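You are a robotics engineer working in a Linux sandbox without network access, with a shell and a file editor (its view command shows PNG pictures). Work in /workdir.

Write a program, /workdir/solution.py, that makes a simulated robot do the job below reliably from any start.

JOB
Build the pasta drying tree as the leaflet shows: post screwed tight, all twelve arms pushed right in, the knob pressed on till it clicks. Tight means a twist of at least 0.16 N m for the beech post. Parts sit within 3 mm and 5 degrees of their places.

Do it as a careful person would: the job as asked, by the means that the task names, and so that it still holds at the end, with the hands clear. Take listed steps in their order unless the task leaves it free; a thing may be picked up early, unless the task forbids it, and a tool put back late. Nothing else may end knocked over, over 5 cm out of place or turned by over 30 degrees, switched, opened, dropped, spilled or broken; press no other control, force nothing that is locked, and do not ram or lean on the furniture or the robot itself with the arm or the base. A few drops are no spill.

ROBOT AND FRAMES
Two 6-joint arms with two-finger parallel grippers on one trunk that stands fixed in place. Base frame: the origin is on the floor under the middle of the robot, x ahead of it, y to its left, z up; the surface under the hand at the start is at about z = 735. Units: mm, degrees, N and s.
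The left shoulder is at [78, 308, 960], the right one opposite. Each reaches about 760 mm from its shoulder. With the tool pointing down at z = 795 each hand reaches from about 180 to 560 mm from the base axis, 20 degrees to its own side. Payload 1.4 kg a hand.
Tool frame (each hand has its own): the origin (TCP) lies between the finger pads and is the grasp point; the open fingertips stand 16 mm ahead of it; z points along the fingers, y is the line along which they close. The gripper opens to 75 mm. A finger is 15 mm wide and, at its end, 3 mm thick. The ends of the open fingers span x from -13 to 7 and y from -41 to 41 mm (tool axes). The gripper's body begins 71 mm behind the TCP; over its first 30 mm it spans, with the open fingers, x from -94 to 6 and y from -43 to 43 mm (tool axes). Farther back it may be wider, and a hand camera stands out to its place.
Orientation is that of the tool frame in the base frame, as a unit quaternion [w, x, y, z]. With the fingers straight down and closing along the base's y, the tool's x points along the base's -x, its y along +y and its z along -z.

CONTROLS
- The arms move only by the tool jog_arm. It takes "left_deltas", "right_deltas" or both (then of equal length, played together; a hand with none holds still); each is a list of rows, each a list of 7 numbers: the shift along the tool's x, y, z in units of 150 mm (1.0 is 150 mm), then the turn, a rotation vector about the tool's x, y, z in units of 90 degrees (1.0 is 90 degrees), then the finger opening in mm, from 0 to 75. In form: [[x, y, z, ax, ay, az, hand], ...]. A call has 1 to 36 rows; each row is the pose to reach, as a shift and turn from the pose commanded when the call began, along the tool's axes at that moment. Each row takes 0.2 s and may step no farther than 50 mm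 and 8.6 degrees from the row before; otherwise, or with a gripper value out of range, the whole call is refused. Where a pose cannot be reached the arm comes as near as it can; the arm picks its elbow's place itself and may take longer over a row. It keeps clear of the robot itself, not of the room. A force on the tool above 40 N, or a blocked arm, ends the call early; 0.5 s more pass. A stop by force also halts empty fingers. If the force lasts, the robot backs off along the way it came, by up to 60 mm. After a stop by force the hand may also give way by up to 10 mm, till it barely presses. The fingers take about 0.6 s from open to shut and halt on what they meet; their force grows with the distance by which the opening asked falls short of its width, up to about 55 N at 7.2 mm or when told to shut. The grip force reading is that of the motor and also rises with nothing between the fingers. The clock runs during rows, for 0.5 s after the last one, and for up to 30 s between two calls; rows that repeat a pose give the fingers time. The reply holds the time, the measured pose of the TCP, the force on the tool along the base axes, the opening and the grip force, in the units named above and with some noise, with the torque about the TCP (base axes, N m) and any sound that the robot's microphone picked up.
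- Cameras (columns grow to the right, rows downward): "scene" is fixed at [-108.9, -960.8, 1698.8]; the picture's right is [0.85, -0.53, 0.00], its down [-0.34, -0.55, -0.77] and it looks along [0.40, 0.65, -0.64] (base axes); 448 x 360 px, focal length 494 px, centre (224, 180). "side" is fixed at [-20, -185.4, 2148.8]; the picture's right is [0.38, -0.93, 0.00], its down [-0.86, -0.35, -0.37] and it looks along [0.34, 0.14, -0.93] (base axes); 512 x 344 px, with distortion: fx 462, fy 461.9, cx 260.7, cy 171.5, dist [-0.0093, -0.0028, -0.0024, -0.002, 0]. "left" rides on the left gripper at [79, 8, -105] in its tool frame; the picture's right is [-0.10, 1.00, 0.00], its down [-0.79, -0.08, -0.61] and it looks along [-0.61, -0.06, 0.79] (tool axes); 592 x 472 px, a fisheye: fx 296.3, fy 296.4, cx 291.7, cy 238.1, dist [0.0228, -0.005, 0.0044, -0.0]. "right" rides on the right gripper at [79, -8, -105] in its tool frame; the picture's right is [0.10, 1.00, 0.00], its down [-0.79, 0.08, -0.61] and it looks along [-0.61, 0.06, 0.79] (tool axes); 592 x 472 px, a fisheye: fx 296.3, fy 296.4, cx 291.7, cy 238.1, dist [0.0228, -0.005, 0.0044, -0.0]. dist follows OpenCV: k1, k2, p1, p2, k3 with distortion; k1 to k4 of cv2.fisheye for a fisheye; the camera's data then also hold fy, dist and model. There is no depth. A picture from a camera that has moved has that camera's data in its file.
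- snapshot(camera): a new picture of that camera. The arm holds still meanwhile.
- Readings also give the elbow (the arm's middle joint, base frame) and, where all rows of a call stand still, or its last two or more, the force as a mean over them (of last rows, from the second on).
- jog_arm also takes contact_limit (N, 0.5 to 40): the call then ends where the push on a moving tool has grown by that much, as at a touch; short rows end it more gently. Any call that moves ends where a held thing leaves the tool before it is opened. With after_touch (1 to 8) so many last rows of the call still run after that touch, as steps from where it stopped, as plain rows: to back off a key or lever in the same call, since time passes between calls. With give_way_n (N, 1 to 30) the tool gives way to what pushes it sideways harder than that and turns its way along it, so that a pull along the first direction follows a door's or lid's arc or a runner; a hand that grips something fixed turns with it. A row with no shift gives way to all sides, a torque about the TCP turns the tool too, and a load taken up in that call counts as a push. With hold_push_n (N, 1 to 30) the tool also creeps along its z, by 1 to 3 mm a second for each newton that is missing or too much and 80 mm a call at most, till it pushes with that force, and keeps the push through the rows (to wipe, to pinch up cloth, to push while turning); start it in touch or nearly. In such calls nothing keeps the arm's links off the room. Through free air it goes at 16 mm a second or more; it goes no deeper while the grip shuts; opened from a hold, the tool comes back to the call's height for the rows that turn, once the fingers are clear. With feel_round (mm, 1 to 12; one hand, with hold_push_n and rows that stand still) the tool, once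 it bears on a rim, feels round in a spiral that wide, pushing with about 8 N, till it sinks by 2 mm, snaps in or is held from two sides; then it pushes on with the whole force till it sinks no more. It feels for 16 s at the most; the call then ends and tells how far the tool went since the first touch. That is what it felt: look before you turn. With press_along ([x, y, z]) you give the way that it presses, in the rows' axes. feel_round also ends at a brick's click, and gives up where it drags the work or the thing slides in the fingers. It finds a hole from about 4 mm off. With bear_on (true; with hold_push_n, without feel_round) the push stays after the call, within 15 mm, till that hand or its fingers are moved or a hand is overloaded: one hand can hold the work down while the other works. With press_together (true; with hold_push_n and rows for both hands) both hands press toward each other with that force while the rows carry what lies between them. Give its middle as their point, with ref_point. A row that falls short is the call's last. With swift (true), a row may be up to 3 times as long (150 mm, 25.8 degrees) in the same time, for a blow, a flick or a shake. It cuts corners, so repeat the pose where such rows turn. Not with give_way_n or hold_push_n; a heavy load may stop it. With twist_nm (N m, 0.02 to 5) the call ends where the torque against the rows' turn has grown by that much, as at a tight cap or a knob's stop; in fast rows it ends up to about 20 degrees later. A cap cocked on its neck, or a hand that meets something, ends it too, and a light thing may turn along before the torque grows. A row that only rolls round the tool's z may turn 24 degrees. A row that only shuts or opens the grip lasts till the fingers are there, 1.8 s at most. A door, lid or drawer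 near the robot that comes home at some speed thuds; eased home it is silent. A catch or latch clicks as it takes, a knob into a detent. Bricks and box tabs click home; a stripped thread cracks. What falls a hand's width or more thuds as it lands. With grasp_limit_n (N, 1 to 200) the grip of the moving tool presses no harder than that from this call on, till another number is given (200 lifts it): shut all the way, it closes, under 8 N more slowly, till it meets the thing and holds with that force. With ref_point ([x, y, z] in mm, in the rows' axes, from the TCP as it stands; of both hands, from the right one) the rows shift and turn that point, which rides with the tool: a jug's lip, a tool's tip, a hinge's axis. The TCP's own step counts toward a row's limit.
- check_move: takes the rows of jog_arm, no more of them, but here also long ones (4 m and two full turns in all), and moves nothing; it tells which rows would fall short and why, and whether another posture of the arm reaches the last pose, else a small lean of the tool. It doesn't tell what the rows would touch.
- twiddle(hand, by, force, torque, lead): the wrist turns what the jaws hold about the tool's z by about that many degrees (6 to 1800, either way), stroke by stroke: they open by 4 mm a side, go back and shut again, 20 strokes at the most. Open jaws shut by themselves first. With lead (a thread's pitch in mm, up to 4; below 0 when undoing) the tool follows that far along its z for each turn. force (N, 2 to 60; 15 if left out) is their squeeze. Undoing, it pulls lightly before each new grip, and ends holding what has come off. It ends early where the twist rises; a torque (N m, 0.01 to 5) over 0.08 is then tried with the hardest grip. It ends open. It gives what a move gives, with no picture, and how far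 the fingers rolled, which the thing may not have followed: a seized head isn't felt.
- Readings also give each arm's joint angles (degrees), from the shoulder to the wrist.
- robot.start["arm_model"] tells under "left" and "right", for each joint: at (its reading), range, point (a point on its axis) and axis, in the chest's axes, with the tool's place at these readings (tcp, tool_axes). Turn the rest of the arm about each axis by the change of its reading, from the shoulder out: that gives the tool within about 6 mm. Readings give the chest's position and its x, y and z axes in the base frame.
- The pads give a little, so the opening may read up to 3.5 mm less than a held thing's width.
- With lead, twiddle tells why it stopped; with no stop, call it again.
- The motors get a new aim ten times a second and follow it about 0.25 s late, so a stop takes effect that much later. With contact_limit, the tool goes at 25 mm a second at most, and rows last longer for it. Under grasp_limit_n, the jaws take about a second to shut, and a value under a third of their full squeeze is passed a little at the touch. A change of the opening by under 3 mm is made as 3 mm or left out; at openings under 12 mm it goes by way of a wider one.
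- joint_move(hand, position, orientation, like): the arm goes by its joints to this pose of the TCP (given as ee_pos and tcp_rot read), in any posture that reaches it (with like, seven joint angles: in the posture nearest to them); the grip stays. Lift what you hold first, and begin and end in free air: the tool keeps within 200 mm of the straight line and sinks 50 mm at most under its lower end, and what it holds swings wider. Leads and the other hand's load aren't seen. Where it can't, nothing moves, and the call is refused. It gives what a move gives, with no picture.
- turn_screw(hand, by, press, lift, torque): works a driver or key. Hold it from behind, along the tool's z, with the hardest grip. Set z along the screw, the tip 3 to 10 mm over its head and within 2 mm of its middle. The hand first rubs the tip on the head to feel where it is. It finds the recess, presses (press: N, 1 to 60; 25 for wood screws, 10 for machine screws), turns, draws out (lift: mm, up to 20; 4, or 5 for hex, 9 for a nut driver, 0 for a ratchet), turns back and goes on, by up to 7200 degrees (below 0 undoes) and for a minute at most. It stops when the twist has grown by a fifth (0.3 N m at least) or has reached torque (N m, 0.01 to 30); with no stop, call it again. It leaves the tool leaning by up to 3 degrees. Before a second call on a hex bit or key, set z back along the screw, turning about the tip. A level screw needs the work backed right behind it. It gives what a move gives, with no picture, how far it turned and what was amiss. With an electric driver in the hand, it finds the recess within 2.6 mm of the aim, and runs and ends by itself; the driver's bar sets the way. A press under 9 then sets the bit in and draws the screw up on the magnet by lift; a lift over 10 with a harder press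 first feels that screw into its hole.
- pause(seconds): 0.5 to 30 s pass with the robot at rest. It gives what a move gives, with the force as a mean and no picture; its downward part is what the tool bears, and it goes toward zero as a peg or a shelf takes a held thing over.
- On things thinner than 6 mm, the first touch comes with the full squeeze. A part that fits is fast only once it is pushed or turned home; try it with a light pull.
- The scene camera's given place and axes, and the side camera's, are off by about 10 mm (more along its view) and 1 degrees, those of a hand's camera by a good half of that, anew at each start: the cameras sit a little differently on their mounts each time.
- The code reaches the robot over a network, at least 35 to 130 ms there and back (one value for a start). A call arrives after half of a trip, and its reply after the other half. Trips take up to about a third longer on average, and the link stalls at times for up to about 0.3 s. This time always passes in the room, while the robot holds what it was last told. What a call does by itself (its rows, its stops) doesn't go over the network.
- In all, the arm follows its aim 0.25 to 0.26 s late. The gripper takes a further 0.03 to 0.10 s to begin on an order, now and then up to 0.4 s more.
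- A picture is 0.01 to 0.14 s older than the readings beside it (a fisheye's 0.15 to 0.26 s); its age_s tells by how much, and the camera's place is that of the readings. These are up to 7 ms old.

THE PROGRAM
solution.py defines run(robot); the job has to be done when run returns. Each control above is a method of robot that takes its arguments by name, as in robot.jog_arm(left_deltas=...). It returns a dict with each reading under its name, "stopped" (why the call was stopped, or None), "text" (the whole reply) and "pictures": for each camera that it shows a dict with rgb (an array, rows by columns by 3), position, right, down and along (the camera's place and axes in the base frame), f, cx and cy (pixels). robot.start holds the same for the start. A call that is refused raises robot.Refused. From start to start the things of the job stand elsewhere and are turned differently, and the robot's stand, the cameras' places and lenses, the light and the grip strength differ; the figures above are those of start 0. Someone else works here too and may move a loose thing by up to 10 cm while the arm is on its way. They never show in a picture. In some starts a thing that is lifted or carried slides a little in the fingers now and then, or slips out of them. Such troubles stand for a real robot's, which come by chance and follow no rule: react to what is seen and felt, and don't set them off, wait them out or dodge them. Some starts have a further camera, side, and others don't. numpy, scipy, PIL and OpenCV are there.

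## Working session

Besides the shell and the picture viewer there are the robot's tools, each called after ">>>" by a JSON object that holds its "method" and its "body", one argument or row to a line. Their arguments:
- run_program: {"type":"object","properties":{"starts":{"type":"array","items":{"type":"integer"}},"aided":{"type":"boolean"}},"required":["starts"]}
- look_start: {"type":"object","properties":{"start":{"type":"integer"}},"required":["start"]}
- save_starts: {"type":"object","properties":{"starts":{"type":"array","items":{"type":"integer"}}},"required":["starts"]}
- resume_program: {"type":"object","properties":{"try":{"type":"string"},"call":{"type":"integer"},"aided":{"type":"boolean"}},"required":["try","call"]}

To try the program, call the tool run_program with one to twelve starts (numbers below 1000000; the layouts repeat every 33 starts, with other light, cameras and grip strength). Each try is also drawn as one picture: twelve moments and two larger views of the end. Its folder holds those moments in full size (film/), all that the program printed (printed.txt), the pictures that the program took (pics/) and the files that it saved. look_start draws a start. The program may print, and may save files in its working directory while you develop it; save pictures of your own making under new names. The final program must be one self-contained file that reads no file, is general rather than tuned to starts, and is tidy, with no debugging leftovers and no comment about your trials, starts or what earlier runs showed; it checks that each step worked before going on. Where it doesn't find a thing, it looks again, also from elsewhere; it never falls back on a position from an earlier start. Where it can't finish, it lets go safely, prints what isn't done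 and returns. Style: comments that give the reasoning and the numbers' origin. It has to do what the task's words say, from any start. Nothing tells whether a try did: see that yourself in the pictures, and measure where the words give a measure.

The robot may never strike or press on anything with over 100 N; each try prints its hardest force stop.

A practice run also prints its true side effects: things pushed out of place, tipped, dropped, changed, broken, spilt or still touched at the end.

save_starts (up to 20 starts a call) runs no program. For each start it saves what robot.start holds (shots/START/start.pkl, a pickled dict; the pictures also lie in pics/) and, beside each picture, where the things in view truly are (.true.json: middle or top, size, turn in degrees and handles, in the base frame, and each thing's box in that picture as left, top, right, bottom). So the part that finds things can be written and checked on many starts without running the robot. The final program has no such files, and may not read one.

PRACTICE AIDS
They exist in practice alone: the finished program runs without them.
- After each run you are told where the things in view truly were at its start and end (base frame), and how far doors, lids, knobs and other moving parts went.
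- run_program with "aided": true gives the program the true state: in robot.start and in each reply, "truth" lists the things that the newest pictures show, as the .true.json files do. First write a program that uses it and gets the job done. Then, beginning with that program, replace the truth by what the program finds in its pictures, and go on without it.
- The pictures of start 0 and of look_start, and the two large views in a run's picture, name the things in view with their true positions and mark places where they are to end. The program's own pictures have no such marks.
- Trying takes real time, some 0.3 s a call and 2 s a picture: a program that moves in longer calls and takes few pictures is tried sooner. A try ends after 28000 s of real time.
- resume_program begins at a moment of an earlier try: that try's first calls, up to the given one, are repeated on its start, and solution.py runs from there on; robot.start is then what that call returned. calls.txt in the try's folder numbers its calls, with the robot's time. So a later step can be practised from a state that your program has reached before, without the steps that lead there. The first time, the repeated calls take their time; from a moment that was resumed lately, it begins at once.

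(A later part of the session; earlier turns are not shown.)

View /workdir/v/m.png

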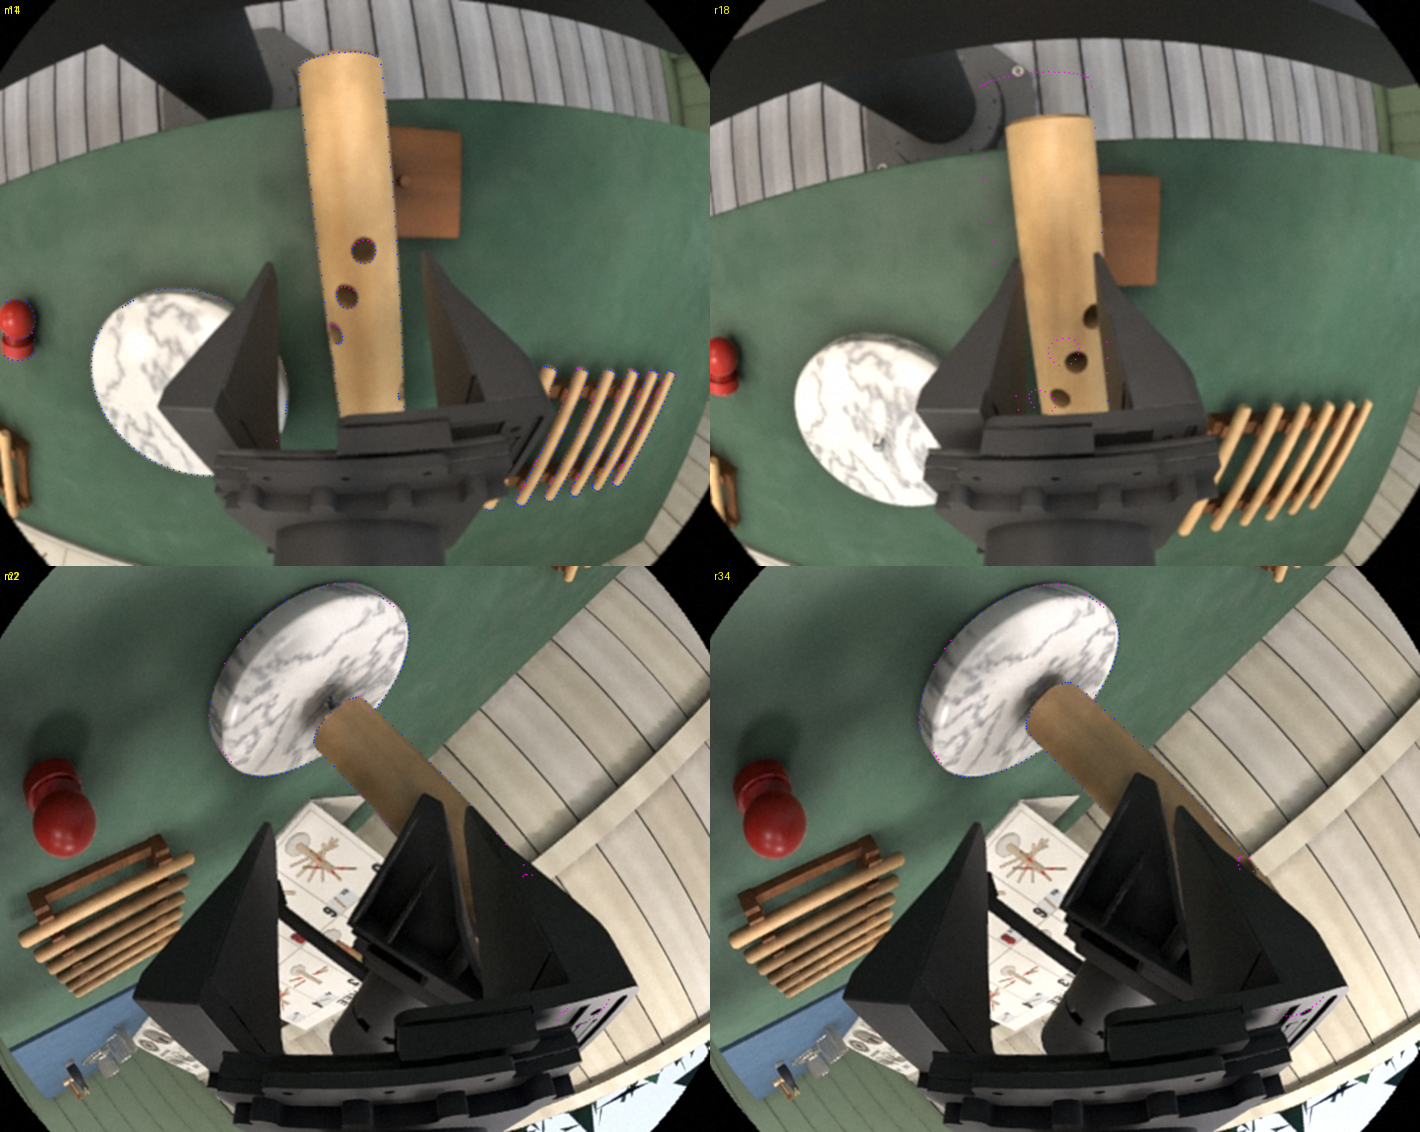

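```bash
cd /workdir && cat cal0.py cal1.py t_survey.py; sed -n 283,300p src/p2_vision.py; grep -m1 'held thing' runs/008_start6/calls.jsonl | cut -c1-2500
```

```text
from vis0 import *
import glob,sys,pickle,os
def truth(s):
    th={}
    for f in glob.glob(f'shots/{s%33}/pics/*.true.json'):
        for t in json.load(open(f))['things']: th[(t['name'],tuple(t['centre']))]=t
    return list(th.values())
def dowels(s):
    th=truth(s); dw=[t for t in th if t['name']=='dowel arm']; C=np.array([t['centre'] for t in dw]); o=np.argsort(C[:,1]); out=[]
    for g in(o[:6],o[6:]):
        c=C[g]; m=c.mean(0); d=unit((np.arange(6)-2.5)@(c-m)); a=np.cross(d,[0,0,1.])
        out+=[(m+38*(k-2.5)*d,a) for k in range(6)]
    return out,np.array([t for t in th if t['name']=='marble foot'][0]['centre'])
def fitcam(im,c,dw,foot,dbg=None):
    f=im.astype(np.float32); R,G,B=f[...,0],f[...,1],f[...,2]
    wood=((R>G*1.05)&(G>B*1.2)&(G>0.62*R)&(R>90)).astype(np.float32); green=((G>R*1.1)&(G>B*1.02)).astype(np.float32)
    white=((f.min(2)>110)&(f.min(2)>0.8*f.max(2))).astype(np.float32)
    ws=cv2.GaussianBlur(wood,(0,0),2); 
    s=np.linspace(-70,70,8); In=np.vstack([p+np.outer(s,a) for p,a in dw]); Out=np.vstack([p+np.outer(s,a)+sg*16*np.cross(a,[0,0,1]) for p,a in dw for sg in(1,-1)]+[p+np.outer([-90,90],a) for p,a in dw]*2)
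    R0=c.R.copy(); best=(-1e9,)
    for rx in np.arange(-6,6.1,0.75):
      for ry in np.arange(-6,6.1,0.75):
        for rz in (-4,-2,0,2,4):
            c.R=R0@rotv(np.radians([rx,ry,rz])); sc=samp(ws,c.proj(In)).sum()-0.5*samp(ws,c.proj(Out)).sum()
            if sc>best[0]: best=(sc,c.R)
    c.R=best[1]; bias=np.zeros(2)
    for it,rng in enumerate([8,8,6,4,3,2,2,2]):
        L=[]
        for p,a in dw:
            L.append(cyl_sil(p,a,6,np.linspace(-68,68,18),c.p))
            for sg in(1,-1): L.append(rim_sil(p+sg*74.7*a,sg*a,5.7,16,c.p))
        nd=sum(len(l[0]) for l in L)
        L.append(rim_sil(np.r_[foot[:2],754.6],np.array([0,0,1.]),74.6,150,c.p))
        P,N,T=[np.vstack(x) for x in zip(*L)]; kind=(np.arange(len(P))>=nd)*1
        uv,n=normals(c,P,N,T); off,ok=edges(R,uv,n,rng,6); e=uv+off[:,None]*n
        ok&=(e>4).all(1)&(e<[588,468]).all(1)&(np.hypot(*(e-[296,236]).T)<315)
        ok&=np.where(kind==0,samp(wood,e-2.5*n),samp(white,e-3*n))>0.5
        ok&=samp(green,e+3*n)>0.5
        P,n,e,kind=P[ok],n[ok],e[ok],kind[ok]
        for k in range(3):
            p0,Rr=c.p.copy(),c.R.copy()
            def res(x):
                c.p=p0+Rr@x[:3]; c.R=Rr@rotv(x[3:6]/200); return ((e-c.proj(P))*n).sum(1)-(bias+x[6:])[kind]
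            r=res(np.zeros(8)); J=np.stack([(res(np.eye(8)[i]*0.01)-r)/0.01 for i in range(8)],1)
            w=1/(1+(r/max(0.3,rng/4 if it<5 else 0))**2); H=J.T@(J*w[:,None])+np.diag([.01]*6+[3,3])
            x=-np.linalg.solve(H,J.T@(w*r)); r=res(x); bias+=x[6:]
    if dbg:
        v=cv2.resize(im,None,fx=2,fy=2)
        for q,rr in zip(c.proj(P),r): cv2.circle(v,tuple((q*2+.5).round().astype(int)),1,(0,0,255) if abs(rr)<0.7 else (255,0,0),-1)
        Image.fromarray(v).save(dbg)
    return len(r),np.median(abs(r)),bias,H
if __name__=='__main__':
  for s in map(int,sys.argv[1:]):
    d=f'runs/005_start{s}'; log=json.load(open(d+'/log.json')); fs=sorted(glob.glob(d+'/pics/*.png'))[4:]; dw,foot=dowels(s); out=[]
    for l,f in zip(log,fs):
        if l['tag']=='foot': continue
        im,c=load(f[:-4]); p0,R0=c.p.copy(),c.R.copy(); n,m,b,H=fitcam(im,c,dw,foot,dbg='v/f_'+os.path.basename(f) if s==0 else None)
        h=l['cam']; q=np.array(l['read'][h+'_joint angles'])[[0,1,3,4,5,6]]
        out.append(dict(h=h,tag=l['tag'],q=q,p0=p0,R0=R0,p=c.p,R=c.R,H=H,n=n,m=m,read=l['read']))
        if s==0: print(h,l['tag'],q,n,round(m,2),b.round(2),(R0.T@(c.p-p0)).round(1),np.degrees(Rot.from_matrix(R0.T@c.R).as_rotvec()).round(2))
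    pickle.dump(out,open(f'cal_{s}.pkl','wb'))
import pickle,numpy as np,sys,cv2
from kin import Kin,Rot
np.set_printoptions(linewidth=200,suppress=True)
def rotv(v): return cv2.Rodrigues(np.asarray(v,float))[0]
st=pickle.load(open('shots/0/start.pkl','rb')); K={h:Kin(st['arm_model'][h]) for h in('left','right')}
def grav(k,q):
    p,R,P,A=k.fk(q,True)
    M=[(1.3,(P[1]+P[2])/2,2),(1.0,(P[2]+P[3])/2,3),(0.45,P[3]*.3+P[4]*.7,4),(0.4,P[5],5),(0.7,p+R@[-35,0,-85],6)]
    return np.array([sum(A[i]@np.cross(c-P[i],[0,0,-9.81*m]) for m,c,n in M if i<n) for i in range(6)])/1000
names=dict(o=(6,3.),m=(3,4.),r=(3,.7),g=(6,.5),b=(6,.5),s=(6,1.5),B=(3,3.),A=(3,1.5),G=(6,.5),T=(3,3.),h=(12,.5),W=(3,1.))
def fit(D,h,terms,show=False):
    k=K[h]; G=[grav(k,d['q']) for d in D]; Ls=[]; F=[k.fk(d['q'],True) for d in D]
    for d in D:
        C=np.linalg.inv(d['H'])[:6,:6]*0.3**2*4+np.diag([.2**2]*3+[(0.05/57.3*200)**2]*3); Ls.append(np.linalg.cholesky(np.linalg.inv(C)).T)
    terms='omr'+terms.replace('o',''); sl={}; n=0; sg=[]
    for t in terms: sl[t]=slice(n,n+names[t][0]); n+=names[t][0]; sg+=[names[t][1]]*names[t][0]
    sg=np.array(sg)
    def errs(x):
        E=[]; X={t:x[s] for t,s in sl.items()}
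        for i,(d,g,f) in enumerate(zip(D,G,F)):
            dq=X['o'].copy(); p,R=d['p0'],d['R0']
            if 'g' in X: dq+=X['g']*g
            if 'G' in X: dq+=X['G']*np.tanh(g/0.1)
            if 'b' in X and i: dq+=X['b']*np.sign(d['q']-D[i-1]['q'])
            if 's' in X: dq+=X['s']*(d['q']-[0,25,90,50,90,0])/57.3
            if 'h' in X: dq+=X['h'][:6]*np.sin(np.radians(d['q']))+X['h'][6:]*np.cos(np.radians(d['q']))
            p=p+R@X['m']; R=R@rotv(np.radians(X['r']))
            if 'T' in X:
                Q=rotv(f[1]@np.radians(X['T'])); p=f[0]+Q@(p-f[0]); R=Q@R
            for j in range(5,-1,-1):
                Q=rotv(f[3][j]*np.radians(dq[j])); p=f[2][j]+Q@(p-f[2][j]); R=Q@R
            if 'A' in X:
                Q=rotv(np.radians(X['A'])); p=k.pt[1]+Q@(p-k.pt[1]); R=Q@R
            if 'B' in X: p=p+X['B']
            E.append(np.r_[d['R'].T@(p-d['p']),200*cv2.Rodrigues(d['R'].T@R)[0].ravel()])
        return np.array(E)
    f=lambda x:np.concatenate([L@e for L,e in zip(Ls,errs(x))])
    x=np.zeros(n)
    for it in range(6):
        r=f(x)
        if it<3: J=np.stack([(f(x+1e-3*e)-r)/1e-3 for e in np.eye(n)],1)
        w=1/(1+(r/3)**2) if it>1 else np.ones_like(r)
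        x-=np.linalg.solve(J.T@(J*w[:,None])+np.diag(sg**-2.),J.T@(w*r)+x/sg**2)
    r=f(x); cost=(9*np.log(1+(r/3)**2)).sum()+((x/sg)**2).sum()
    E=errs(x); E[:,3:]*=57.3/200
    if show: print(h,terms,round(cost),np.sqrt(np.median(E**2,0)*2.2).round(2),' '.join(f'{t}{x[s].round(2)}' for t,s in sl.items()))
    return cost
if __name__=='__main__':
  ts=sys.argv[1].split(','); tot=np.zeros(len(ts))
  for s in sys.argv[2:]:
    A=pickle.load(open(f'cal_{s}.pkl','rb'))
    for h in K:
        D=[d for d in A if d['h']==h and d['n']>60 and d['m']<0.4]
        c=[round(fit(D,h,t,len(ts)==1)) for t in ts]; tot+=c
        if len(ts)>1: print(s,h,len(D),dict(zip(ts,c)))
  print(tot)
import sys,json,glob,time
for f in ('p1_base','dev_head','p2_vision'): exec(compile(open(f'src/{f}.py').read(),f,'exec'))
from PIL import Image
from cal0 import truth
def pic(f):
    d=json.load(open(f[:-4]+'.json')); d['rgb']=np.array(Image.open(f).convert('RGB')); return d
LEVEL=lambda s,t:np.array([s,s,0.2,0.1,0.1,t])
def survey(d):
    tr=Tracker(); V=[View(tr.arms['right' in f],pic(f)) for f in sorted(glob.glob(d+'/pics/*.png'))[4:12]]
    for v in V: v.arm.q=v.q; tr.drift(v.arm,v.q); tr.see_fingers(v)
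    racks=[]
    for arm in tr.arms:
        own=[v for v in V if v.arm is arm]; pose,best=guess_rack(own,arm.side); r=tr.add('rack',RACK); racks.append(r)
        tr.put(r,pose,LEVEL(4,2)); tr.drift(arm,best.q)
        S=tr.influence(best,r,place(pose))[:6]; S[:,r.slot:r.slot+6]=0; F=np.eye(len(tr.P)); F[r.slot:r.slot+6]-=S*np.array([1,1,0,0,0,1])[:,None]; tr.P=F@tr.P@F.T
        for v in sorted(own,key=lambda v:norm(v.q-best.q)): tr.drift(arm,v.q); tr.see(v,r)
    def allv(ths):
        for v in V:
            tr.drift(v.arm,v.q)
            for t in ths: tr.see(v,t)
    def best(t,g):
        sc=[sum(v.likeness(t,p) for v in V) for p in g]; dbg(t.name,np.array(sc).round()); return g[int(np.argmax(sc))]
    foot=tr.add('foot',FOOT); tr.put(foot,best(foot,guess_foot(V)),LEVEL(8,1)); allv(racks+[foot])
    post=tr.add('post',POST[:1]); tr.put(post,best(post,guess_post(V,tr.solids())),[6,6,5,2,2,2]); allv([post])
    holes=[(k,h) for k in range(6) for h in (0,1)]
    p,sc=turned_to_holes(V,post.pose,holes,post.pose[2,2]<0.5); post.holes=holes; post.solids=POST; tr.put(post,p,[3,3,3,1,1,1]); tr.loosen(post,[0,0,2,0,0,3],p[:3,:3])
    knob=tr.add('knob',KNOB); tr.put(knob,best(knob,guess_knob(V)),[4,4,1,3,3,10]); allv(racks+[foot,post,knob])
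    return tr,V
if __name__=='__main__':
  for s in sys.argv[1:]:
    DBG['file']=open(f'v/dbg{s}.txt','w'); draws={}
    DBG['draw']=lambda v,t,uv,fits:draws.__setitem__((id(v),t.name,t.slot),(uv,fits))
    t0=time.time(); tr,V=survey(glob.glob(f'runs/007_start{s}')[0]); T={t['name']:t for t in truth(int(s))}; th={t.name:t for t in tr.things}
    dw=np.array([t['centre'] for t in truth(int(s)) if t['name']=='dowel arm']); dw=dw[np.argsort(-dw[:,1])]
    print(s,round(time.time()-t0,1),'racks',place(tr.things[0].pose)-dw[:6].mean(0),place(tr.things[1].pose)-dw[6:].mean(0),'foot',(place(th['foot'].pose)-T['marble foot']['centre'])[:2],'post',carry(th['post'].pose,125*Z)-T['beech post']['centre'],round(between(th['post'].pose[:3,2],Z)),T['beech post']['tilt'],'knob',carry(th['knob'].pose,22.5*Z)-T['red top knob']['centre'],round(between(th['knob'].pose[:3,2],Z)))
    tiles=[]
    for v in V:
        im=cv2.resize(v.rgb.astype(np.uint8)[:400],None,fx=2,fy=2)
        for k,(uv,fits) in draws.items():
            if k[0]==id(v):
                for q,f in zip(uv,fits): cv2.circle(im,tuple((q*2+.5).round().astype(int)),1,(0,60,255) if f else (255,0,255),-1)
        tiles.append(im); Image.fromarray(im).save(f'v/s{s}_{len(tiles)}.png')
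    m=[np.dstack([v.maps[...,0]+v.maps[...,2]+v.maps[...,1],v.maps[...,0]*.7+v.table*.4+v.maps[...,1],v.maps[...,1]+.5*(1-v.clear)]).clip(0,1)*255 for v in V]
    Image.fromarray(cv2.resize(np.vstack([np.hstack(m[:4]),np.hstack(m[4:])]).astype(np.uint8),None,fx=.66,fy=.66,interpolation=cv2.INTER_AREA)).save(f'v/c{s}.png')
        sag = np.r_[0, self.error[SAG], 0] * weight_torques(*chain(self.side, q))
        return self.error[OFFSET] + self.memory(q) * self.error[WANDER] + sag

    def base(self):
        shift, tilt = self.error[BASE].reshape(2, 3)
        return shifted(swung(frame(), SHOULDER * [1, self.side, 1], tilt), shift)

    def tool(self, q=None):
        q = self.q if q is None else q
        return self.base() @ chain(self.side, q + self.bend(q))[0]

    def camera(self, q=None):
        return self.tool(q) @ self.mount @ nudged(frame(), self.error[MOUNT])

    def reading_for(self, T):
        """The joint readings at which the tool truly is at T."""
        q = joints_for(self.side, inv(self.base()) @ T)
        return q - self.bend(q - self.bend(q))
{"n": 17, "name": "jog_arm", "kw": {"left_deltas": [[0.014118176914272815, 0.006149325325855368, -0.045529492986443834, -3.0129786218085807e-06, -7.770081243723799e-05, 5.422007220067999e-06, 0.0], [0.04069916184293372, 0.017805794790724954, -0.12722622198637282, -5.382824957686576e-06, -0.00022137254800408125, 1.5029407010600707e-05, 0.0], [0.0669026038864757, 0.029298906711783652, -0.20707280793506697, -5.841614836260411e-06, -0.00035978118607078773, 2.3610236025825003e-05, 0.0], [0.08900147156268678, 0.03890365835812342, -0.2772118353410951, 9.399446118924378e-07, -0.0004778504687406836, 2.893692530481825e-05, 0.0], [0.10083925294533012, 0.04410199850827288, -0.3121139459089545, 4.33101976135206e-06, -0.000536827836101662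, 3.156813109141756e-05, 0.0], [0.10083925294533012, 0.04410199850827288, -0.3121139459089545, 4.33101976135206e-06, -0.000536827836101662, 3.156813109141756e-05, 0.0]]}, "r": {"stopped": "stopped in row 6 (left hand): the held thing left the tool; the commanded pose is now the measured one", "text": "time_s: 25.9\nleft_ee_pos: [272.0, 163.6, 815.6]\nleft_tcp_rot: [-0.173, 0.004, 0.983, 0.067]\nleft_force: [0.6, -0.6, -0.7]\nleft_wrist_torque: [-0.03, -0.02, -0.02]\nleft_gripper_width: 7.9\nleft_grasp_force: 0.0\nleft_joint angles: [27.0, 35.3, 0.0, 105.2, 60.8, 88.0, 26.1]\nleft_elbow: [213.9, 222.2, 1175.0]\nright_ee_pos: [410.9, -359.9, 1040.5]\nright_tcp_rot: [0.106, -0.604, 0.789, -0.042]\nright_force: [0.1, -0.5, 0.5]\nright_wrist_torque: [-0.03, -0.01, -0.05]\nright_gripper_width: 75.0\nright_grasp_force: 0.1\nright_joint angles: [-4.9, 10.0, 0.0, 80.0, 77.7, 85.4, -79.3]\nright_elbow: [125.9, -305.9, 1219.9]\nleft joints allow a turn about the tool's z of: [150.0, -90.0]\nchest position: [-0.1, 0.0, 959.9]\nchest axes: [[1.0, 0.0, 0.0], [0.0, 1.0, 0.0], [0.0, 0.0, 1.0]]\nstopped in row 6 (left hand): the held thing left the tool; the commanded pose is now the measured one", "time_s": 25.9, "left_ee_pos": [272.0, 163.6, 815.6], "left_tcp_rot": [-0.173, 0.004, 0.983, 0.067], "left_force": [0.6, -0.6, -0.7], "left_wrist_torque": [-0.03, -0.02, -0.02], "left_gripper_width": 7.9, "left_grasp_force": 0.0, "left_joint angles": [27.0, 35.3, 0.0, 105.2, 60.8, 88.0, 26.1], "left_elbow": [213.9, 222.2, 1175.0], "right_ee_pos": [410.9, -359.9, 1040.5], "right_tcp_rot": [0.106, -0.604, 0.789, -0.042], "right_force": [0.1, -0.5, 0.5], "right_wrist_torque": [-0.03, -0.01, -0.05], "right_gripper_width": 75.0, "right_grasp_force": 0.1, "right_jo
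```

```bash
cd /workdir && python3 - <<'E'
import re
s=open('src/p2_vision.py').read()
s=s.replace("grey * ramp(light, -0.25, 0.1), ramp(red + 0.5","grey * ramp(light, -0.7, -0.4), ramp(red + 0.5")
s=s.replace("""        drop = (light[:, :-10] - light[:, 10:]) * np.where(colours == COLOURS.index("dark"), -1, 1)[:, None]
""","""        # Beech also ends at a step to something darker, the fingers at one to something lighter.
        drop = (light[:, :-10] - light[:, 10:]) * np.array([1, 0, 0, -1])[colours][:, None]
""")
open('src/p2_vision.py','w').write(s)
E
cat > e2.py <<'E'
def experiment(job):
    job.survey()
    rng=np.random.default_rng(int(abs(job.arms[0].error[0])*1e6))
    Q={}
    for arm in job.arms:
        q=rng.uniform([-60,-15,35,-80,10,-112],[90,85,165,82,170,112],size=(60000,6))
        cam=chain(arm.side,q)[0]@arm.mount
        c=carry(inv(cam),place(job.racks[arm].pose)[None])[:,0]
        ok=(norm(c)>170)&(norm(c)<400)&(c[:,2]>0)&(abs(c[:,0]/c[:,2])<0.5)&(c[:,1]/c[:,2]<-0.15)&(c[:,1]/c[:,2]>-0.6)&(place(cam)[:,2]-757>0.45*norm(c))&(place(cam)[:,0]>150)
        q=q[ok]; C,r=job.balls(arm,q); q=q[((C[...,1]*arm.side-r).min(1)>20)&((C[...,0]-r).min(1)>110)]
        q=q[job.clearance(arm,q,partner=False)>45][:30]; dbg(len(q))
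        order=[]; cur=arm.told; q=list(q)
        while q:
            i=int(np.argmin([norm(x-cur) for x in q])); cur=q.pop(i); order.append(cur)
        Q[arm]=order
    for qs in zip(*Q.values()):
        try: job.travel(dict(zip(Q,qs)))
        except GiveUp as e: dbg(e); continue
        job.play({a:job.still(a,1) for a in job.arms})
        for a in job.arms: job.robot.snapshot(camera=a.name)
E
python3 build.py exp=e2.py; for s in 7 26; do python3 - <<E
import sys; sys.argv=['x']
from fakebot import *
g=load(None,['exp=e2.py']); os.chdir('/tmp/rp')
try: g['run'](Plain(g,'/workdir/runs/007_start$s'))
except Done as e: print(e)
E
grep -v '  see' /tmp/rp/dbg.txt | tail -8 | cut -c1-150; done; ls runs
```

```text
[64] CHECKPOINT stroke4
[64] stroke 5
[65] play r rows=27 t=120.4 at [450.9 -18.8 877.5] lag [-1.4  0.6 -0.4  0.5  0.4 -1.6] F [0.8 1.1 0.7] w 0.0   
[65] torque [-0.03, 0.03, 0.03]
[66] TRUTH [('foot', 428.0, 3.0, 752.0, 0.0, 0), ('post', 542.0, 111.0, 770.0, 126.0, 97), ('knob', 281.0, -80.0, 757.0, -117.0, 0)]
[67] play r rows=21 t=125.8 at [448.2  29.3 879. ] lag [ 0.3 -1.7 -2.   0.1  0.2 -0.4] F [1.8 0.7 0.1] w 61.9   
[68] play r rows=2 t=127.2 at [447.7  29.1 878. ] lag [ 0.8 -1.5 -1.   0.3  0.2 -0.4] F [ 2.8 -0.2 -0.5] w 0.0   
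[68] CHECKPOINT stroke5
[64] CHECKPOINT stroke4
[64] stroke 5
[65] play r rows=27 t=120.4 at [450.9 -18.8 877.5] lag [-1.4  0.6 -0.4  0.5  0.4 -1.6] F [0.8 1.1 0.7] w 0.0   
[65] torque [-0.03, 0.03, 0.03]
[66] TRUTH [('foot', 428.0, 3.0, 752.0, 0.0, 0), ('post', 542.0, 111.0, 770.0, 126.0, 97), ('knob', 281.0, -80.0, 757.0, -117.0, 0)]
[67] play r rows=21 t=125.8 at [448.2  29.3 879. ] lag [ 0.3 -1.7 -2.   0.1  0.2 -0.4] F [1.8 0.7 0.1] w 61.9   
[68] play r rows=2 t=127.2 at [447.7  29.1 878. ] lag [ 0.8 -1.5 -1.   0.3  0.2 -0.4] F [ 2.8 -0.2 -0.5] w 0.0   
[68] CHECKPOINT stroke5
003_start0
004_start0
004_start17
005_start0
005_start23
005_start26
005_start33
005_start66
005_start7
006_start0
007_start1
007_start10
007_start14
007_start15
007_start22
007_start28
007_start29
007_start3
007_start32
007_start5
007_start8
007_start9
008_start3
008_start5
008_start6Traceback (most recent call last):
  File "<stdin>", line 4, in <module>
  File "/workdir/fakebot.py", line 7, in __init__
    s.g=g; s.start=json.loads(open(d+'/calls.jsonl').readline())['r']; s.start['pictures']={}; s.F=sorted(glob.glob(d+'/pics/*.png'))[4:12]; s.t=0; s.T={}; s.w={'left':75,'right':75}
                              ~~~~^^^^^^^^^^^^^^^^^^
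FileNotFoundError: [Errno 2] No such file or directory: '/workdir/runs/007_start7/calls.jsonl'
Traceback (most recent call last):
  File "<stdin>", line 4, in <module>
  File "/workdir/fakebot.py", line 7, in __init__
    s.g=g; s.start=json.loads(open(d+'/calls.jsonl').readline())['r']; s.start['pictures']={}; s.F=sorted(glob.glob(d+'/pics/*.png'))[4:12]; s.t=0; s.T={}; s.w={'left':75,'right':75}
                              ~~~~^^^^^^^^^^^^^^^^^^
FileNotFoundError: [Errno 2] No such file or directory: '/workdir/runs/007_start26/calls.jsonl'
```

```bash
cd /workdir && for s in 1 3 9 22 28 29; do python3 - <<E
import sys; sys.argv=['x']
from fakebot import *
g=load(None,['exp=e2.py']); os.chdir('/tmp/rp')
try: g['run'](Plain(g,'/workdir/runs/007_start$s'))
except Done as e: print(e)
E
grep -v '  see' /tmp/rp/dbg.txt | tail -6 | cut -c1-100; grep 'see . foot' /tmp/rp/dbg.txt | awk '{printf "%s %s %s;", $3,$6,$7}'; echo; done
```

```text
no more pictures
[12] 30
[12] 30
[13] play l rows=6 t=10.7 at [445.3 444.7 980.6] lag [ 0.  0.  0.  0. -0. -0.] F [0 0 0] w 75.0   
[13] play r rows=6 t=10.7 at [ 381.4 -338.4  945.5] lag [ 0. -0.  0. -0.  0.  0.] F [0 0 0] w 75.0  
[14] play l rows=1 t=11.399999999999999 at [445.3 444.7 980.6] lag [ 0. -0.  0. -0.  0. -0.] F [0 0 
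[14] play r rows=1 t=11.399999999999999 at [ 381.4 -338.4  945.5] lag [ 0.  0.  0. -0. -0.  0.] F [0
l share=0.90 m=4;r share=0.95 m=3;r share=1.00 m=1;l share=0.95 m=3;r share=0.95 m=1;l share=0.96 m=3;r share=0.94 m=5;l share=0.98 m=5;r share=0.95 m=6;r share=1.00 m=2;l share=1.00 m=3;r share=0.95 m=2;l share=1.00 m=5;r share=0.96 m=5;
no more pictures
[12] 30
[12] 30
[13] play l rows=6 t=10.899999999999999 at [522.3 368.2 997.1] lag [ 0. -0.  0.  0. -0. -0.] F [0 0 
[13] play r rows=6 t=10.899999999999999 at [ 268.1 -368.1  924.1] lag [ 0.  0.  0. -0.  0.  0.] F [0
[14] play l rows=1 t=11.599999999999998 at [522.3 368.2 997.1] lag [ 0. -0.  0.  0. -0. -0.] F [0 0 
[14] play r rows=1 t=11.599999999999998 at [ 268.1 -368.1  924.1] lag [ 0.  0.  0. -0.  0.  0.] F [0
l share=0.76 m=1;r share=0.91 m=4;l share=0.85 m=1;r share=0.91 m=2;l share=0.76 m=3;r share=0.91 m=5;l share=0.95 m=6;r share=0.89 m=4;l share=0.98 m=1;r share=0.93 m=3;l share=0.94 m=9;r share=0.90 m=9;
no more pictures
[12] 30
[12] 30
[13] play l rows=5 t=10.3 at [509.3 274.9 953.2] lag [ 0. -0. -0.  0.  0. -0.] F [0 0 0] w 75.0   
[13] play r rows=5 t=10.3 at [ 431.3 -392.5 1016.8] lag [ 0.  0.  0. -0. -0.  0.] F [0 0 0] w 75.0  
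[14] play l rows=1 t=11.0 at [509.3 274.9 953.2] lag [ 0. -0. -0.  0.  0. -0.] F [0 0 0] w 75.0   
[14] play r rows=1 t=11.0 at [ 431.3 -392.5 1016.8] lag [ 0.  0.  0. -0. -0.  0.] F [0 0 0] w 75.0  
l share=0.59 m=2;r share=0.88 m=2;l share=1.00 m=2;r share=0.92 m=1;l share=0.87 m=2;r share=0.89 m=1;l share=0.89 m=1;r share=0.95 m=2;l share=0.81 m=4;r share=0.94 m=3;l share=1.00 m=1;r share=0.92 m=1;l share=1.00 m=4;r share=0.96 m=2;l share=1.00 m=6;r share=0.97 m=3;
no more pictures
[12] 30
[12] 30
[13] play l rows=6 t=10.5 at [339.8 312.2 983.8] lag [ 0. -0. -0.  0. -0. -0.] F [0 0 0] w 75.0   
[13] play r rows=6 t=10.5 at [ 388.7 -380.3  945.2] lag [ 0.  0. -0. -0.  0.  0.] F [0 0 0] w 75.0  
[14] play l rows=1 t=11.2 at [339.8 312.2 983.8] lag [ 0. -0. -0.  0. -0. -0.] F [0 0 0] w 75.0   
[14] play r rows=1 t=11.2 at [ 388.7 -380.3  945.2] lag [ 0.  0. -0. -0.  0.  0.] F [0 0 0] w 75.0  
l share=0.94 m=4;r share=0.98 m=4;l share=0.94 m=4;r share=0.97 m=2;l share=0.94 m=3;r share=0.98 m=4;l share=0.94 m=7;r share=0.98 m=1;l share=0.93 m=2;r share=0.97 m=2;l share=0.92 m=3;r share=0.98 m=4;
no more pictures
[12] 30
[12] 30
[13] play l rows=6 t=11.100000000000001 at [394.8 230.4 845. ] lag [ 0.  0.  0.  0.  0. -0.] F [0 0 
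[13] play r rows=6 t=11.100000000000001 at [ 426.7 -393.7  981.3] lag [ 0.  0.  0. -0. -0.  0.] F [0
[14] play l rows=1 t=11.8 at [394.8 230.4 845. ] lag [ 0.  0.  0.  0.  0. -0.] F [0 0 0] w 75.0   
[14] play r rows=1 t=11.8 at [ 426.7 -393.7  981.3] lag [ 0. -0.  0. -0. -0.  0.] F [0 0 0] w 75.0  
l share=0.80 m=3;r share=0.98 m=10;r share=1.00 m=2;l share=0.80 m=1;r share=0.94 m=2;l share=0.81 m=5;r share=0.97 m=6;l share=1.00 m=6;r share=0.95 m=16;r share=1.00 m=1;l share=0.98 m=4;r share=0.96 m=3;l share=1.00 m=8;r share=0.95 m=5;
no more pictures
[12] 30
[12] 30
[13] play l rows=6 t=10.5 at [433.9 337.5 899.3] lag [ 0. -0.  0.  0. -0. -0.] F [0 0 0] w 75.0   
[13] play r rows=6 t=10.5 at [ 400.2 -508.5  891.3] lag [ 0.  0.  0. -0.  0.  0.] F [0 0 0] w 75.0  
[14] play l rows=1 t=11.2 at [433.9 337.5 899.3] lag [ 0. -0.  0.  0.  0. -0.] F [0 0 0] w 75.0   
[14] play r rows=1 t=11.2 at [ 400.2 -508.5  891.3] lag [ 0.  0.  0. -0. -0.  0.] F [0 0 0] w 75.0  
l share=0.96 m=3;r share=1.00 m=4;r share=1.00 m=1;l share=0.92 m=2;r share=0.99 m=1;l share=0.96 m=1;r share=0.96 m=4;l share=0.96 m=4;r share=1.00 m=6;r share=1.00 m=1;l share=0.92 m=4;r share=0.99 m=2;l share=0.96 m=1;r share=0.96 m=6;
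```

```bash
cd /workdir && python3 build.py exp=e2.py
```

```text
(no output)
```

>>> {"method": "run_program", "body": {
  "starts": [1,3,9,22,28,29]
}}

```text
start 1: the program ran to its end; ended at 111 s after 133 calls; force stops 0; side effects: none; picture: runs/009_start1/film.png
truly, at the start (base frame, mm): marble foot middle [568.0, -23.0, 752.0], turned 178.0 degrees; dowel arm middle [550.0, 400.0, 757.0], turned 0.0 degrees; dowel arm middle [550.0, 362.0, 757.0], turned 0.0 degrees; dowel arm middle [550.0, 324.0, 757.0], turned 0.0 degrees; dowel arm middle [550.0, 286.0, 757.0], turned 0.0 degrees; dowel arm middle [550.0, 248.0, 757.0], turned 0.0 degrees; dowel arm middle [550.0, 210.0, 757.0], turned 0.0 degrees; dowel arm middle [550.0, -210.0, 757.0], turned 0.0 degrees; dowel arm middle [550.0, -248.0, 757.0], turned 0.0 degrees; dowel arm middle [550.0, -286.0, 757.0], turned 0.0 degrees; dowel arm middle [550.0, -324.0, 757.0], turned 0.0 degrees; dowel arm middle [550.0, -362.0, 757.0], turned 0.0 degrees; dowel arm middle [550.0, -400.0, 757.0], turned 0.0 degrees; beech post middle [384.0, 99.0, 768.0], turned -45.0 degrees; red top knob middle [417.0, -95.0, 751.0], turned 121.0 degrees; arm holder middle [550.0, 305.0, 746.0], turned -90.0 degrees
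truly, at the end (base frame, mm): marble foot middle [568.0, -23.0, 752.0], turned 178.0 degrees; dowel arm middle [550.0, 400.0, 757.0], turned 0.0 degrees; dowel arm middle [550.0, 362.0, 757.0], turned 0.0 degrees; dowel arm middle [550.0, 324.0, 757.0], turned 0.0 degrees; dowel arm middle [550.0, 286.0, 757.0], turned 0.0 degrees; dowel arm middle [550.0, 248.0, 757.0], turned 0.0 degrees; dowel arm middle [550.0, 210.0, 757.0], turned 0.0 degrees; dowel arm middle [550.0, -210.0, 757.0], turned 0.0 degrees; dowel arm middle [550.0, -248.0, 757.0], turned 0.0 degrees; dowel arm middle [550.0, -286.0, 757.0], turned 0.0 degrees; dowel arm middle [550.0, -324.0, 757.0], turned 0.0 degrees; dowel arm middle [550.0, -362.0, 757.0], turned 0.0 degrees; dowel arm middle [550.0, -400.0, 757.0], turned 0.0 degrees; beech post middle [384.0, 99.0, 768.0], turned -45.0 degrees; red top knob middle [417.0, -95.0, 751.0], turned 121.0 degrees; arm holder middle [550.0, 305.0, 746.0], turned -90.0 degrees

start 3: the program ran to its end; ended at 101 s after 133 calls; force stops 0; side effects: none; picture: runs/009_start3/film.png
truly, at the start (base frame, mm): marble foot middle [465.0, -9.0, 752.0], turned -140.0 degrees; dowel arm middle [556.0, 458.0, 757.0], turned -24.0 degrees; dowel arm middle [541.0, 423.0, 757.0], turned -24.0 degrees; dowel arm middle [525.0, 388.0, 757.0], turned -24.0 degrees; dowel arm middle [510.0, 354.0, 757.0], turned -24.0 degrees; dowel arm middle [494.0, 319.0, 757.0], turned -24.0 degrees; dowel arm middle [479.0, 284.0, 757.0], turned -24.0 degrees; dowel arm middle [346.0, -201.0, 757.0], turned -10.0 degrees; dowel arm middle [339.0, -239.0, 757.0], turned -10.0 degrees; dowel arm middle [333.0, -276.0, 757.0], turned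 -10.0 degrees; dowel arm middle [326.0, -313.0, 757.0], turned -10.0 degrees; dowel arm middle [320.0, -351.0, 757.0], turned -10.0 degrees; dowel arm middle [313.0, -388.0, 757.0], turned -10.0 degrees; beech post middle [336.0, 72.0, 757.0], turned 96.0 degrees; red top knob middle [259.0, -54.0, 751.0], turned -123.0 degrees; post holder middle [222.0, 207.0, 746.0], turned -98.0 degrees
truly, at the end (base frame, mm): marble foot middle [465.0, -9.0, 752.0], turned -140.0 degrees; dowel arm middle [556.0, 458.0, 757.0], turned -24.0 degrees; dowel arm middle [541.0, 423.0, 757.0], turned -24.0 degrees; dowel arm middle [525.0, 388.0, 757.0], turned -24.0 degrees; dowel arm middle [510.0, 354.0, 757.0], turned -24.0 degrees; dowel arm middle [494.0, 319.0, 757.0], turned -24.0 degrees; dowel arm middle [479.0, 284.0, 757.0], turned -24.0 degrees; dowel arm middle [346.0, -201.0, 757.0], turned -10.0 degrees; dowel arm middle [339.0, -239.0, 757.0], turned -10.0 degrees; dowel arm middle [333.0, -276.0, 757.0], turned -10.0 degrees; dowel arm middle [326.0, -313.0, 757.0], turned -10.0 degrees; dowel arm middle [320.0, -351.0, 757.0], turned -10.0 degrees; dowel arm middle [313.0, -388.0, 757.0], turned -10.0 degrees; beech post middle [336.0, 72.0, 757.0], turned 96.0 degrees; red top knob middle [259.0, -54.0, 751.0], turned -123.0 degrees; arm holder middle [517.0, 371.0, 746.0], turned -114.0 degrees

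start 9: the program ran to its end; ended at 106 s after 132 calls; force stops 0; side effects: none; picture: runs/009_start9/film.png
truly, at the start (base frame, mm): marble foot middle [627.0, 13.0, 752.0], turned -5.0 degrees; dowel arm middle [502.0, 352.0, 757.0], turned 7.0 degrees; dowel arm middle [507.0, 314.0, 757.0], turned 7.0 degrees; dowel arm middle [512.0, 276.0, 757.0], turned 7.0 degrees; dowel arm middle [517.0, 239.0, 757.0], turned 7.0 degrees; dowel arm middle [522.0, 201.0, 757.0], turned 7.0 degrees; dowel arm middle [529.0, 164.0, 757.0], turned 7.0 degrees; dowel arm middle [485.0, -284.0, 757.0], turned -11.0 degrees; dowel arm middle [478.0, -321.0, 757.0], turned -11.0 degrees; dowel arm middle [471.0, -358.0, 757.0], turned -11.0 degrees; dowel arm middle [463.0, -395.0, 757.0], turned -11.0 degrees; dowel arm middle [456.0, -433.0, 757.0], turned -11.0 degrees; dowel arm middle [448.0, -470.0, 757.0], turned -11.0 degrees; beech post middle [461.0, 110.0, 757.0], turned 46.0 degrees; red top knob middle [397.0, -198.0, 751.0], turned 49.0 degrees; arm holder middle [467.0, -377.0, 746.0], turned -101.0 degrees
truly, at the end (base frame, mm): marble foot middle [627.0, 13.0, 752.0], turned -5.0 degrees; dowel arm middle [502.0, 352.0, 757.0], turned 7.0 degrees; dowel arm middle [507.0, 314.0, 757.0], turned 7.0 degrees; dowel arm middle [512.0, 276.0, 757.0], turned 7.0 degrees; dowel arm middle [517.0, 239.0, 757.0], turned 7.0 degrees; dowel arm middle [522.0, 201.0, 757.0], turned 7.0 degrees; dowel arm middle [529.0, 164.0, 757.0], turned 7.0 degrees; dowel arm middle [485.0, -284.0, 757.0], turned -11.0 degrees; dowel arm middle [478.0, -321.0, 757.0], turned -11.0 degrees; dowel arm middle [471.0, -358.0, 757.0], turned -11.0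 degrees; dowel arm middle [463.0, -395.0, 757.0], turned -11.0 degrees; dowel arm middle [456.0, -433.0, 757.0], turned -11.0 degrees; dowel arm middle [448.0, -470.0, 757.0], turned -11.0 degrees; beech post middle [461.0, 110.0, 757.0], turned 46.0 degrees; red top knob middle [397.0, -198.0, 751.0], turned 49.0 degrees; arm holder middle [467.0, -377.0, 746.0], turned -101.0 degrees

start 22: the program ran to its end; ended at 110 s after 133 calls; force stops 0; side effects: none; picture: runs/009_start22/film.png
truly, at the start (base frame, mm): marble foot middle [476.0, -67.0, 752.0], turned 82.0 degrees; dowel arm middle [485.0, 307.0, 757.0], turned 16.0 degrees; dowel arm middle [495.0, 270.0, 757.0], turned 16.0 degrees; dowel arm middle [506.0, 234.0, 757.0], turned 16.0 degrees; dowel arm middle [516.0, 197.0, 757.0], turned 16.0 degrees; dowel arm middle [526.0, 161.0, 757.0], turned 16.0 degrees; dowel arm middle [536.0, 124.0, 757.0], turned 16.0 degrees; dowel arm middle [435.0, -285.0, 757.0], turned 9.0 degrees; dowel arm middle [441.0, -323.0, 757.0], turned 9.0 degrees; dowel arm middle [447.0, -360.0, 757.0], turned 9.0 degrees; dowel arm middle [453.0, -398.0, 757.0], turned 9.0 degrees; dowel arm middle [459.0, -435.0, 757.0], turned 9.0 degrees; dowel arm middle [465.0, -473.0, 757.0], turned 9.0 degrees; beech post middle [280.0, -74.0, 768.0], turned -163.0 degrees; red top knob middle [439.0, -210.0, 751.0], turned -110.0 degrees; arm holder middle [450.0, -379.0, 746.0], turned -81.0 degrees
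truly, at the end (base frame, mm): marble foot middle [476.0, -67.0, 752.0], turned 82.0 degrees; dowel arm middle [485.0, 307.0, 757.0], turned 16.0 degrees; dowel arm middle [495.0, 270.0, 757.0], turned 16.0 degrees; dowel arm middle [506.0, 234.0, 757.0], turned 16.0 degrees; dowel arm middle [516.0, 197.0, 757.0], turned 16.0 degrees; dowel arm middle [526.0, 161.0, 757.0], turned 16.0 degrees; dowel arm middle [536.0, 124.0, 757.0], turned 16.0 degrees; dowel arm middle [435.0, -285.0, 757.0], turned 9.0 degrees; dowel arm middle [441.0, -323.0, 757.0], turned 9.0 degrees; dowel arm middle [447.0, -360.0, 757.0], turned 9.0 degrees; dowel arm middle [453.0, -398.0, 757.0], turned 9.0 degrees; dowel arm middle [459.0, -435.0, 757.0], turned 9.0 degrees; dowel arm middle [465.0, -473.0, 757.0], turned 9.0 degrees; beech post middle [280.0, -74.0, 768.0], turned -163.0 degrees; red top knob middle [439.0, -210.0, 751.0], turned -110.0 degrees; arm holder middle [450.0, -379.0, 746.0], turned -81.0 degrees

start 28: the program ran to its end; ended at 111 s after 131 calls; force stops 0; side effects: none; picture: runs/009_start28/film.png
truly, at the start (base frame, mm): marble foot middle [496.0, -86.0, 752.0], turned 77.0 degrees; dowel arm middle [407.0, 319.0, 757.0], turned -26.0 degrees; dowel arm middle [390.0, 285.0, 757.0], turned -26.0 degrees; dowel arm middle [374.0, 251.0, 757.0], turned -26.0 degrees; dowel arm middle [357.0, 217.0, 757.0], turned -26.0 degrees; dowel arm middle [341.0, 182.0, 757.0], turned -26.0 degrees; dowel arm middle [324.0, 148.0, 757.0], turned -26.0 degrees; dowel arm middle [341.0, -285.0, 757.0], turned 16.0 degrees; dowel arm middle [351.0, -322.0, 757.0], turned 16.0 degrees; dowel arm middle [362.0, -359.0, 757.0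], turned 16.0 degrees; dowel arm middle [372.0, -395.0, 757.0], turned 16.0 degrees; dowel arm middle [382.0, -432.0, 757.0], turned 16.0 degrees; dowel arm middle [392.0, -468.0, 757.0], turned 16.0 degrees; beech post middle [349.0, -67.0, 757.0], turned -57.0 degrees; red top knob middle [326.0, -194.0, 751.0], turned 3.0 degrees; post holder middle [277.0, 19.0, 746.0], turned -87.0 degrees
truly, at the end (base frame, mm): marble foot middle [496.0, -86.0, 752.0], turned 77.0 degrees; dowel arm middle [407.0, 319.0, 757.0], turned -26.0 degrees; dowel arm middle [390.0, 285.0, 757.0], turned -26.0 degrees; dowel arm middle [374.0, 251.0, 757.0], turned -26.0 degrees; dowel arm middle [357.0, 217.0, 757.0], turned -26.0 degrees; dowel arm middle [341.0, 182.0, 757.0], turned -26.0 degrees; dowel arm middle [324.0, 148.0, 757.0], turned -26.0 degrees; dowel arm middle [341.0, -285.0, 757.0], turned 16.0 degrees; dowel arm middle [351.0, -322.0, 757.0], turned 16.0 degrees; dowel arm middle [362.0, -359.0, 757.0], turned 16.0 degrees; dowel arm middle [372.0, -395.0, 757.0], turned 16.0 degrees; dowel arm middle [382.0, -432.0, 757.0], turned 16.0 degrees; dowel arm middle [392.0, -468.0, 757.0], turned 16.0 degrees; beech post middle [349.0, -67.0, 757.0], turned -57.0 degrees; red top knob middle [326.0, -194.0, 751.0], turned 3.0 degrees; arm holder middle [367.0, -377.0, 746.0], turned -74.0 degrees

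start 29: the program ran to its end; ended at 106 s after 133 calls; force stops 0; side effects: none; picture: runs/009_start29/film.png
truly, at the start (base frame, mm): marble foot middle [558.0, -99.0, 752.0], turned -110.0 degrees; dowel arm middle [515.0, 358.0, 757.0], turned 7.0 degrees; dowel arm middle [520.0, 321.0, 757.0], turned 7.0 degrees; dowel arm middle [524.0, 283.0, 757.0], turned 7.0 degrees; dowel arm middle [529.0, 245.0, 757.0], turned 7.0 degrees; dowel arm middle [534.0, 208.0, 757.0], turned 7.0 degrees; dowel arm middle [539.0, 170.0, 757.0], turned 7.0 degrees; dowel arm middle [491.0, -308.0, 757.0], turned -30.0 degrees; dowel arm middle [472.0, -341.0, 757.0], turned -30.0 degrees; dowel arm middle [453.0, -374.0, 757.0], turned -30.0 degrees; dowel arm middle [433.0, -406.0, 757.0], turned -30.0 degrees; dowel arm middle [414.0, -439.0, 757.0], turned -30.0 degrees; dowel arm middle [395.0, -472.0, 757.0], turned -30.0 degrees; beech post middle [518.0, 119.0, 763.0], turned 79.0 degrees; red top knob middle [389.0, -184.0, 751.0], turned 109.0 degrees; arm holder middle [527.0, 264.0, 746.0], turned -83.0 degrees
truly, at the end (base frame, mm): marble foot middle [558.0, -99.0, 752.0], turned -110.0 degrees; dowel arm middle [515.0, 358.0, 757.0], turned 7.0 degrees; dowel arm middle [520.0, 321.0, 757.0], turned 7.0 degrees; dowel arm middle [524.0, 283.0, 757.0], turned 7.0 degrees; dowel arm middle [529.0, 245.0, 757.0], turned 7.0 degrees; dowel arm middle [534.0, 208.0, 757.0], turned 7.0 degrees; dowel arm middle [539.0, 170.0, 757.0], turned 7.0 degrees; dowel arm middle [491.0, -308.0, 757.0], turned -30.0 degrees; dowel arm middle [472.0, -341.0, 757.0], turned -30.0 degrees; dowel arm middle [453.0, -374.0, 757.0], turned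 -30.0 degrees; dowel arm middle [433.0, -406.0, 757.0], turned -30.0 degrees; dowel arm middle [414.0, -439.0, 757.0], turned -30.0 degrees; dowel arm middle [395.0, -472.0, 757.0], turned -30.0 degrees; beech post middle [518.0, 119.0, 763.0], turned 79.0 degrees; red top knob middle [389.0, -184.0, 751.0], turned 109.0 degrees; arm holder middle [527.0, 264.0, 746.0], turned -83.0 degrees
```

```bash
cd /workdir && cat > cal2.py <<'E'
from replay import *
import pickle
from cal0 import dowels
g=load(None,['exp=e2.py']); os.chdir('/tmp/rp'); globals().update({k:v for k,v in g.items() if not k.startswith('__') and k not in('run',)})
os.chdir('/workdir')
for s in map(int,sys.argv[1:]):
    d=f'/workdir/runs/009_start{s}'; F=Fake(d); L=list(F.L); job=Job(F); DBG['file']=None; job.survey()
    dw,foot=dowels(s); out=[]
    rp={}
    for arm,six in zip(job.arms,(dw[6:],dw[:6])):
        c=np.mean([p for p,a in six],0); a=six[0][1]; a=a*np.sign(a@job.racks[arm].pose[:3,0]); rp[arm]=along(Z,c,a)
    # all snapshots again
    F=Fake(d); last={}; prev={}
    g['PICTURE_SPREAD']=np.array([5,5,5,1.2,1.2,1.2,.3]); P0=job.P.copy(); cap={}
    def grab(view,thing,uv,fits,share,change,maha,res):
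        import inspect; l=inspect.currentframe().f_back.f_locals; cap.update(H=l['H'],change=change.copy(),share=share,n=fits.sum(),centre=l['centre'],res=np.median(abs(res[fits])) if fits.any() else 9)
    g['dbg_see']=grab
    while F.L:
        l=F.L[0]
        if l['name']!='snapshot':
            r=F.L.pop(0)['r']
            for a in job.arms:
                if a.name+'_ee_pos' in r:
                    job.note(r)
                    if a.name in last and norm(a.q-last[a.name])>3: prev[a.name]=last[a.name]
                    last[a.name]=a.q.copy()
            continue
        h=l['kw']['camera']; arm=job.arms[h=='right']; v=View(arm,F.snapshot()['pictures'][h]); cap.clear()
        rack=job.racks[arm]; job.see(v,rack,least=2)
        if not cap or cap['share']<0.7 or cap['n']<120: continue
        # rack as seen, in camera frame; information in base-frame twist at the rack's centre
        rel=inv(v.camera())@nudged(rack.pose,cap['change'])
        C=np.linalg.inv(cap['H']+np.diag([1e-4]*6+[1/.15**2]))[:6,:6]
        out.append(dict(h=h,q=v.q,prev=prev.get(h,v.q),rel=rel,C=C,rack=rp[arm],n=cap['n'],res=cap['res'],mount=arm.error[MOUNT].copy()))
    pickle.dump(out,open(f'cal2_{s}.pkl','wb')); print(s,len(out),np.median([np.sqrt(np.diag(o['C'])) for o in out],0),np.median([o['res'] for o in out]))
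    g['PICTURE_SPREAD']=np.array([0.15, 0.15, 0.15, 0.05, 0.05, 0.05, 0.12]); g['dbg_see']=lambda *a:None
E
(python3 cal2.py 1 3 9 & python3 cal2.py 22 28 29; wait)
```

```text
22 68 [0.3  0.15 0.47 0.22 0.26 0.12] 0.18093963838413898
28 65 [0.21 0.15 0.33 0.22 0.26 0.11] 0.16749124123793713
29 57 [0.3  0.14 0.36 0.22 0.25 0.11] 0.17920674804766634
1 68 [0.42 0.18 0.4  0.22 0.26 0.13] 0.17614664072966602
3 66 [0.25 0.15 0.4  0.21 0.27 0.12] 0.1655816807169121
9 68 [0.35 0.15 0.43 0.23 0.28 0.12] 0.18717848356322897
```

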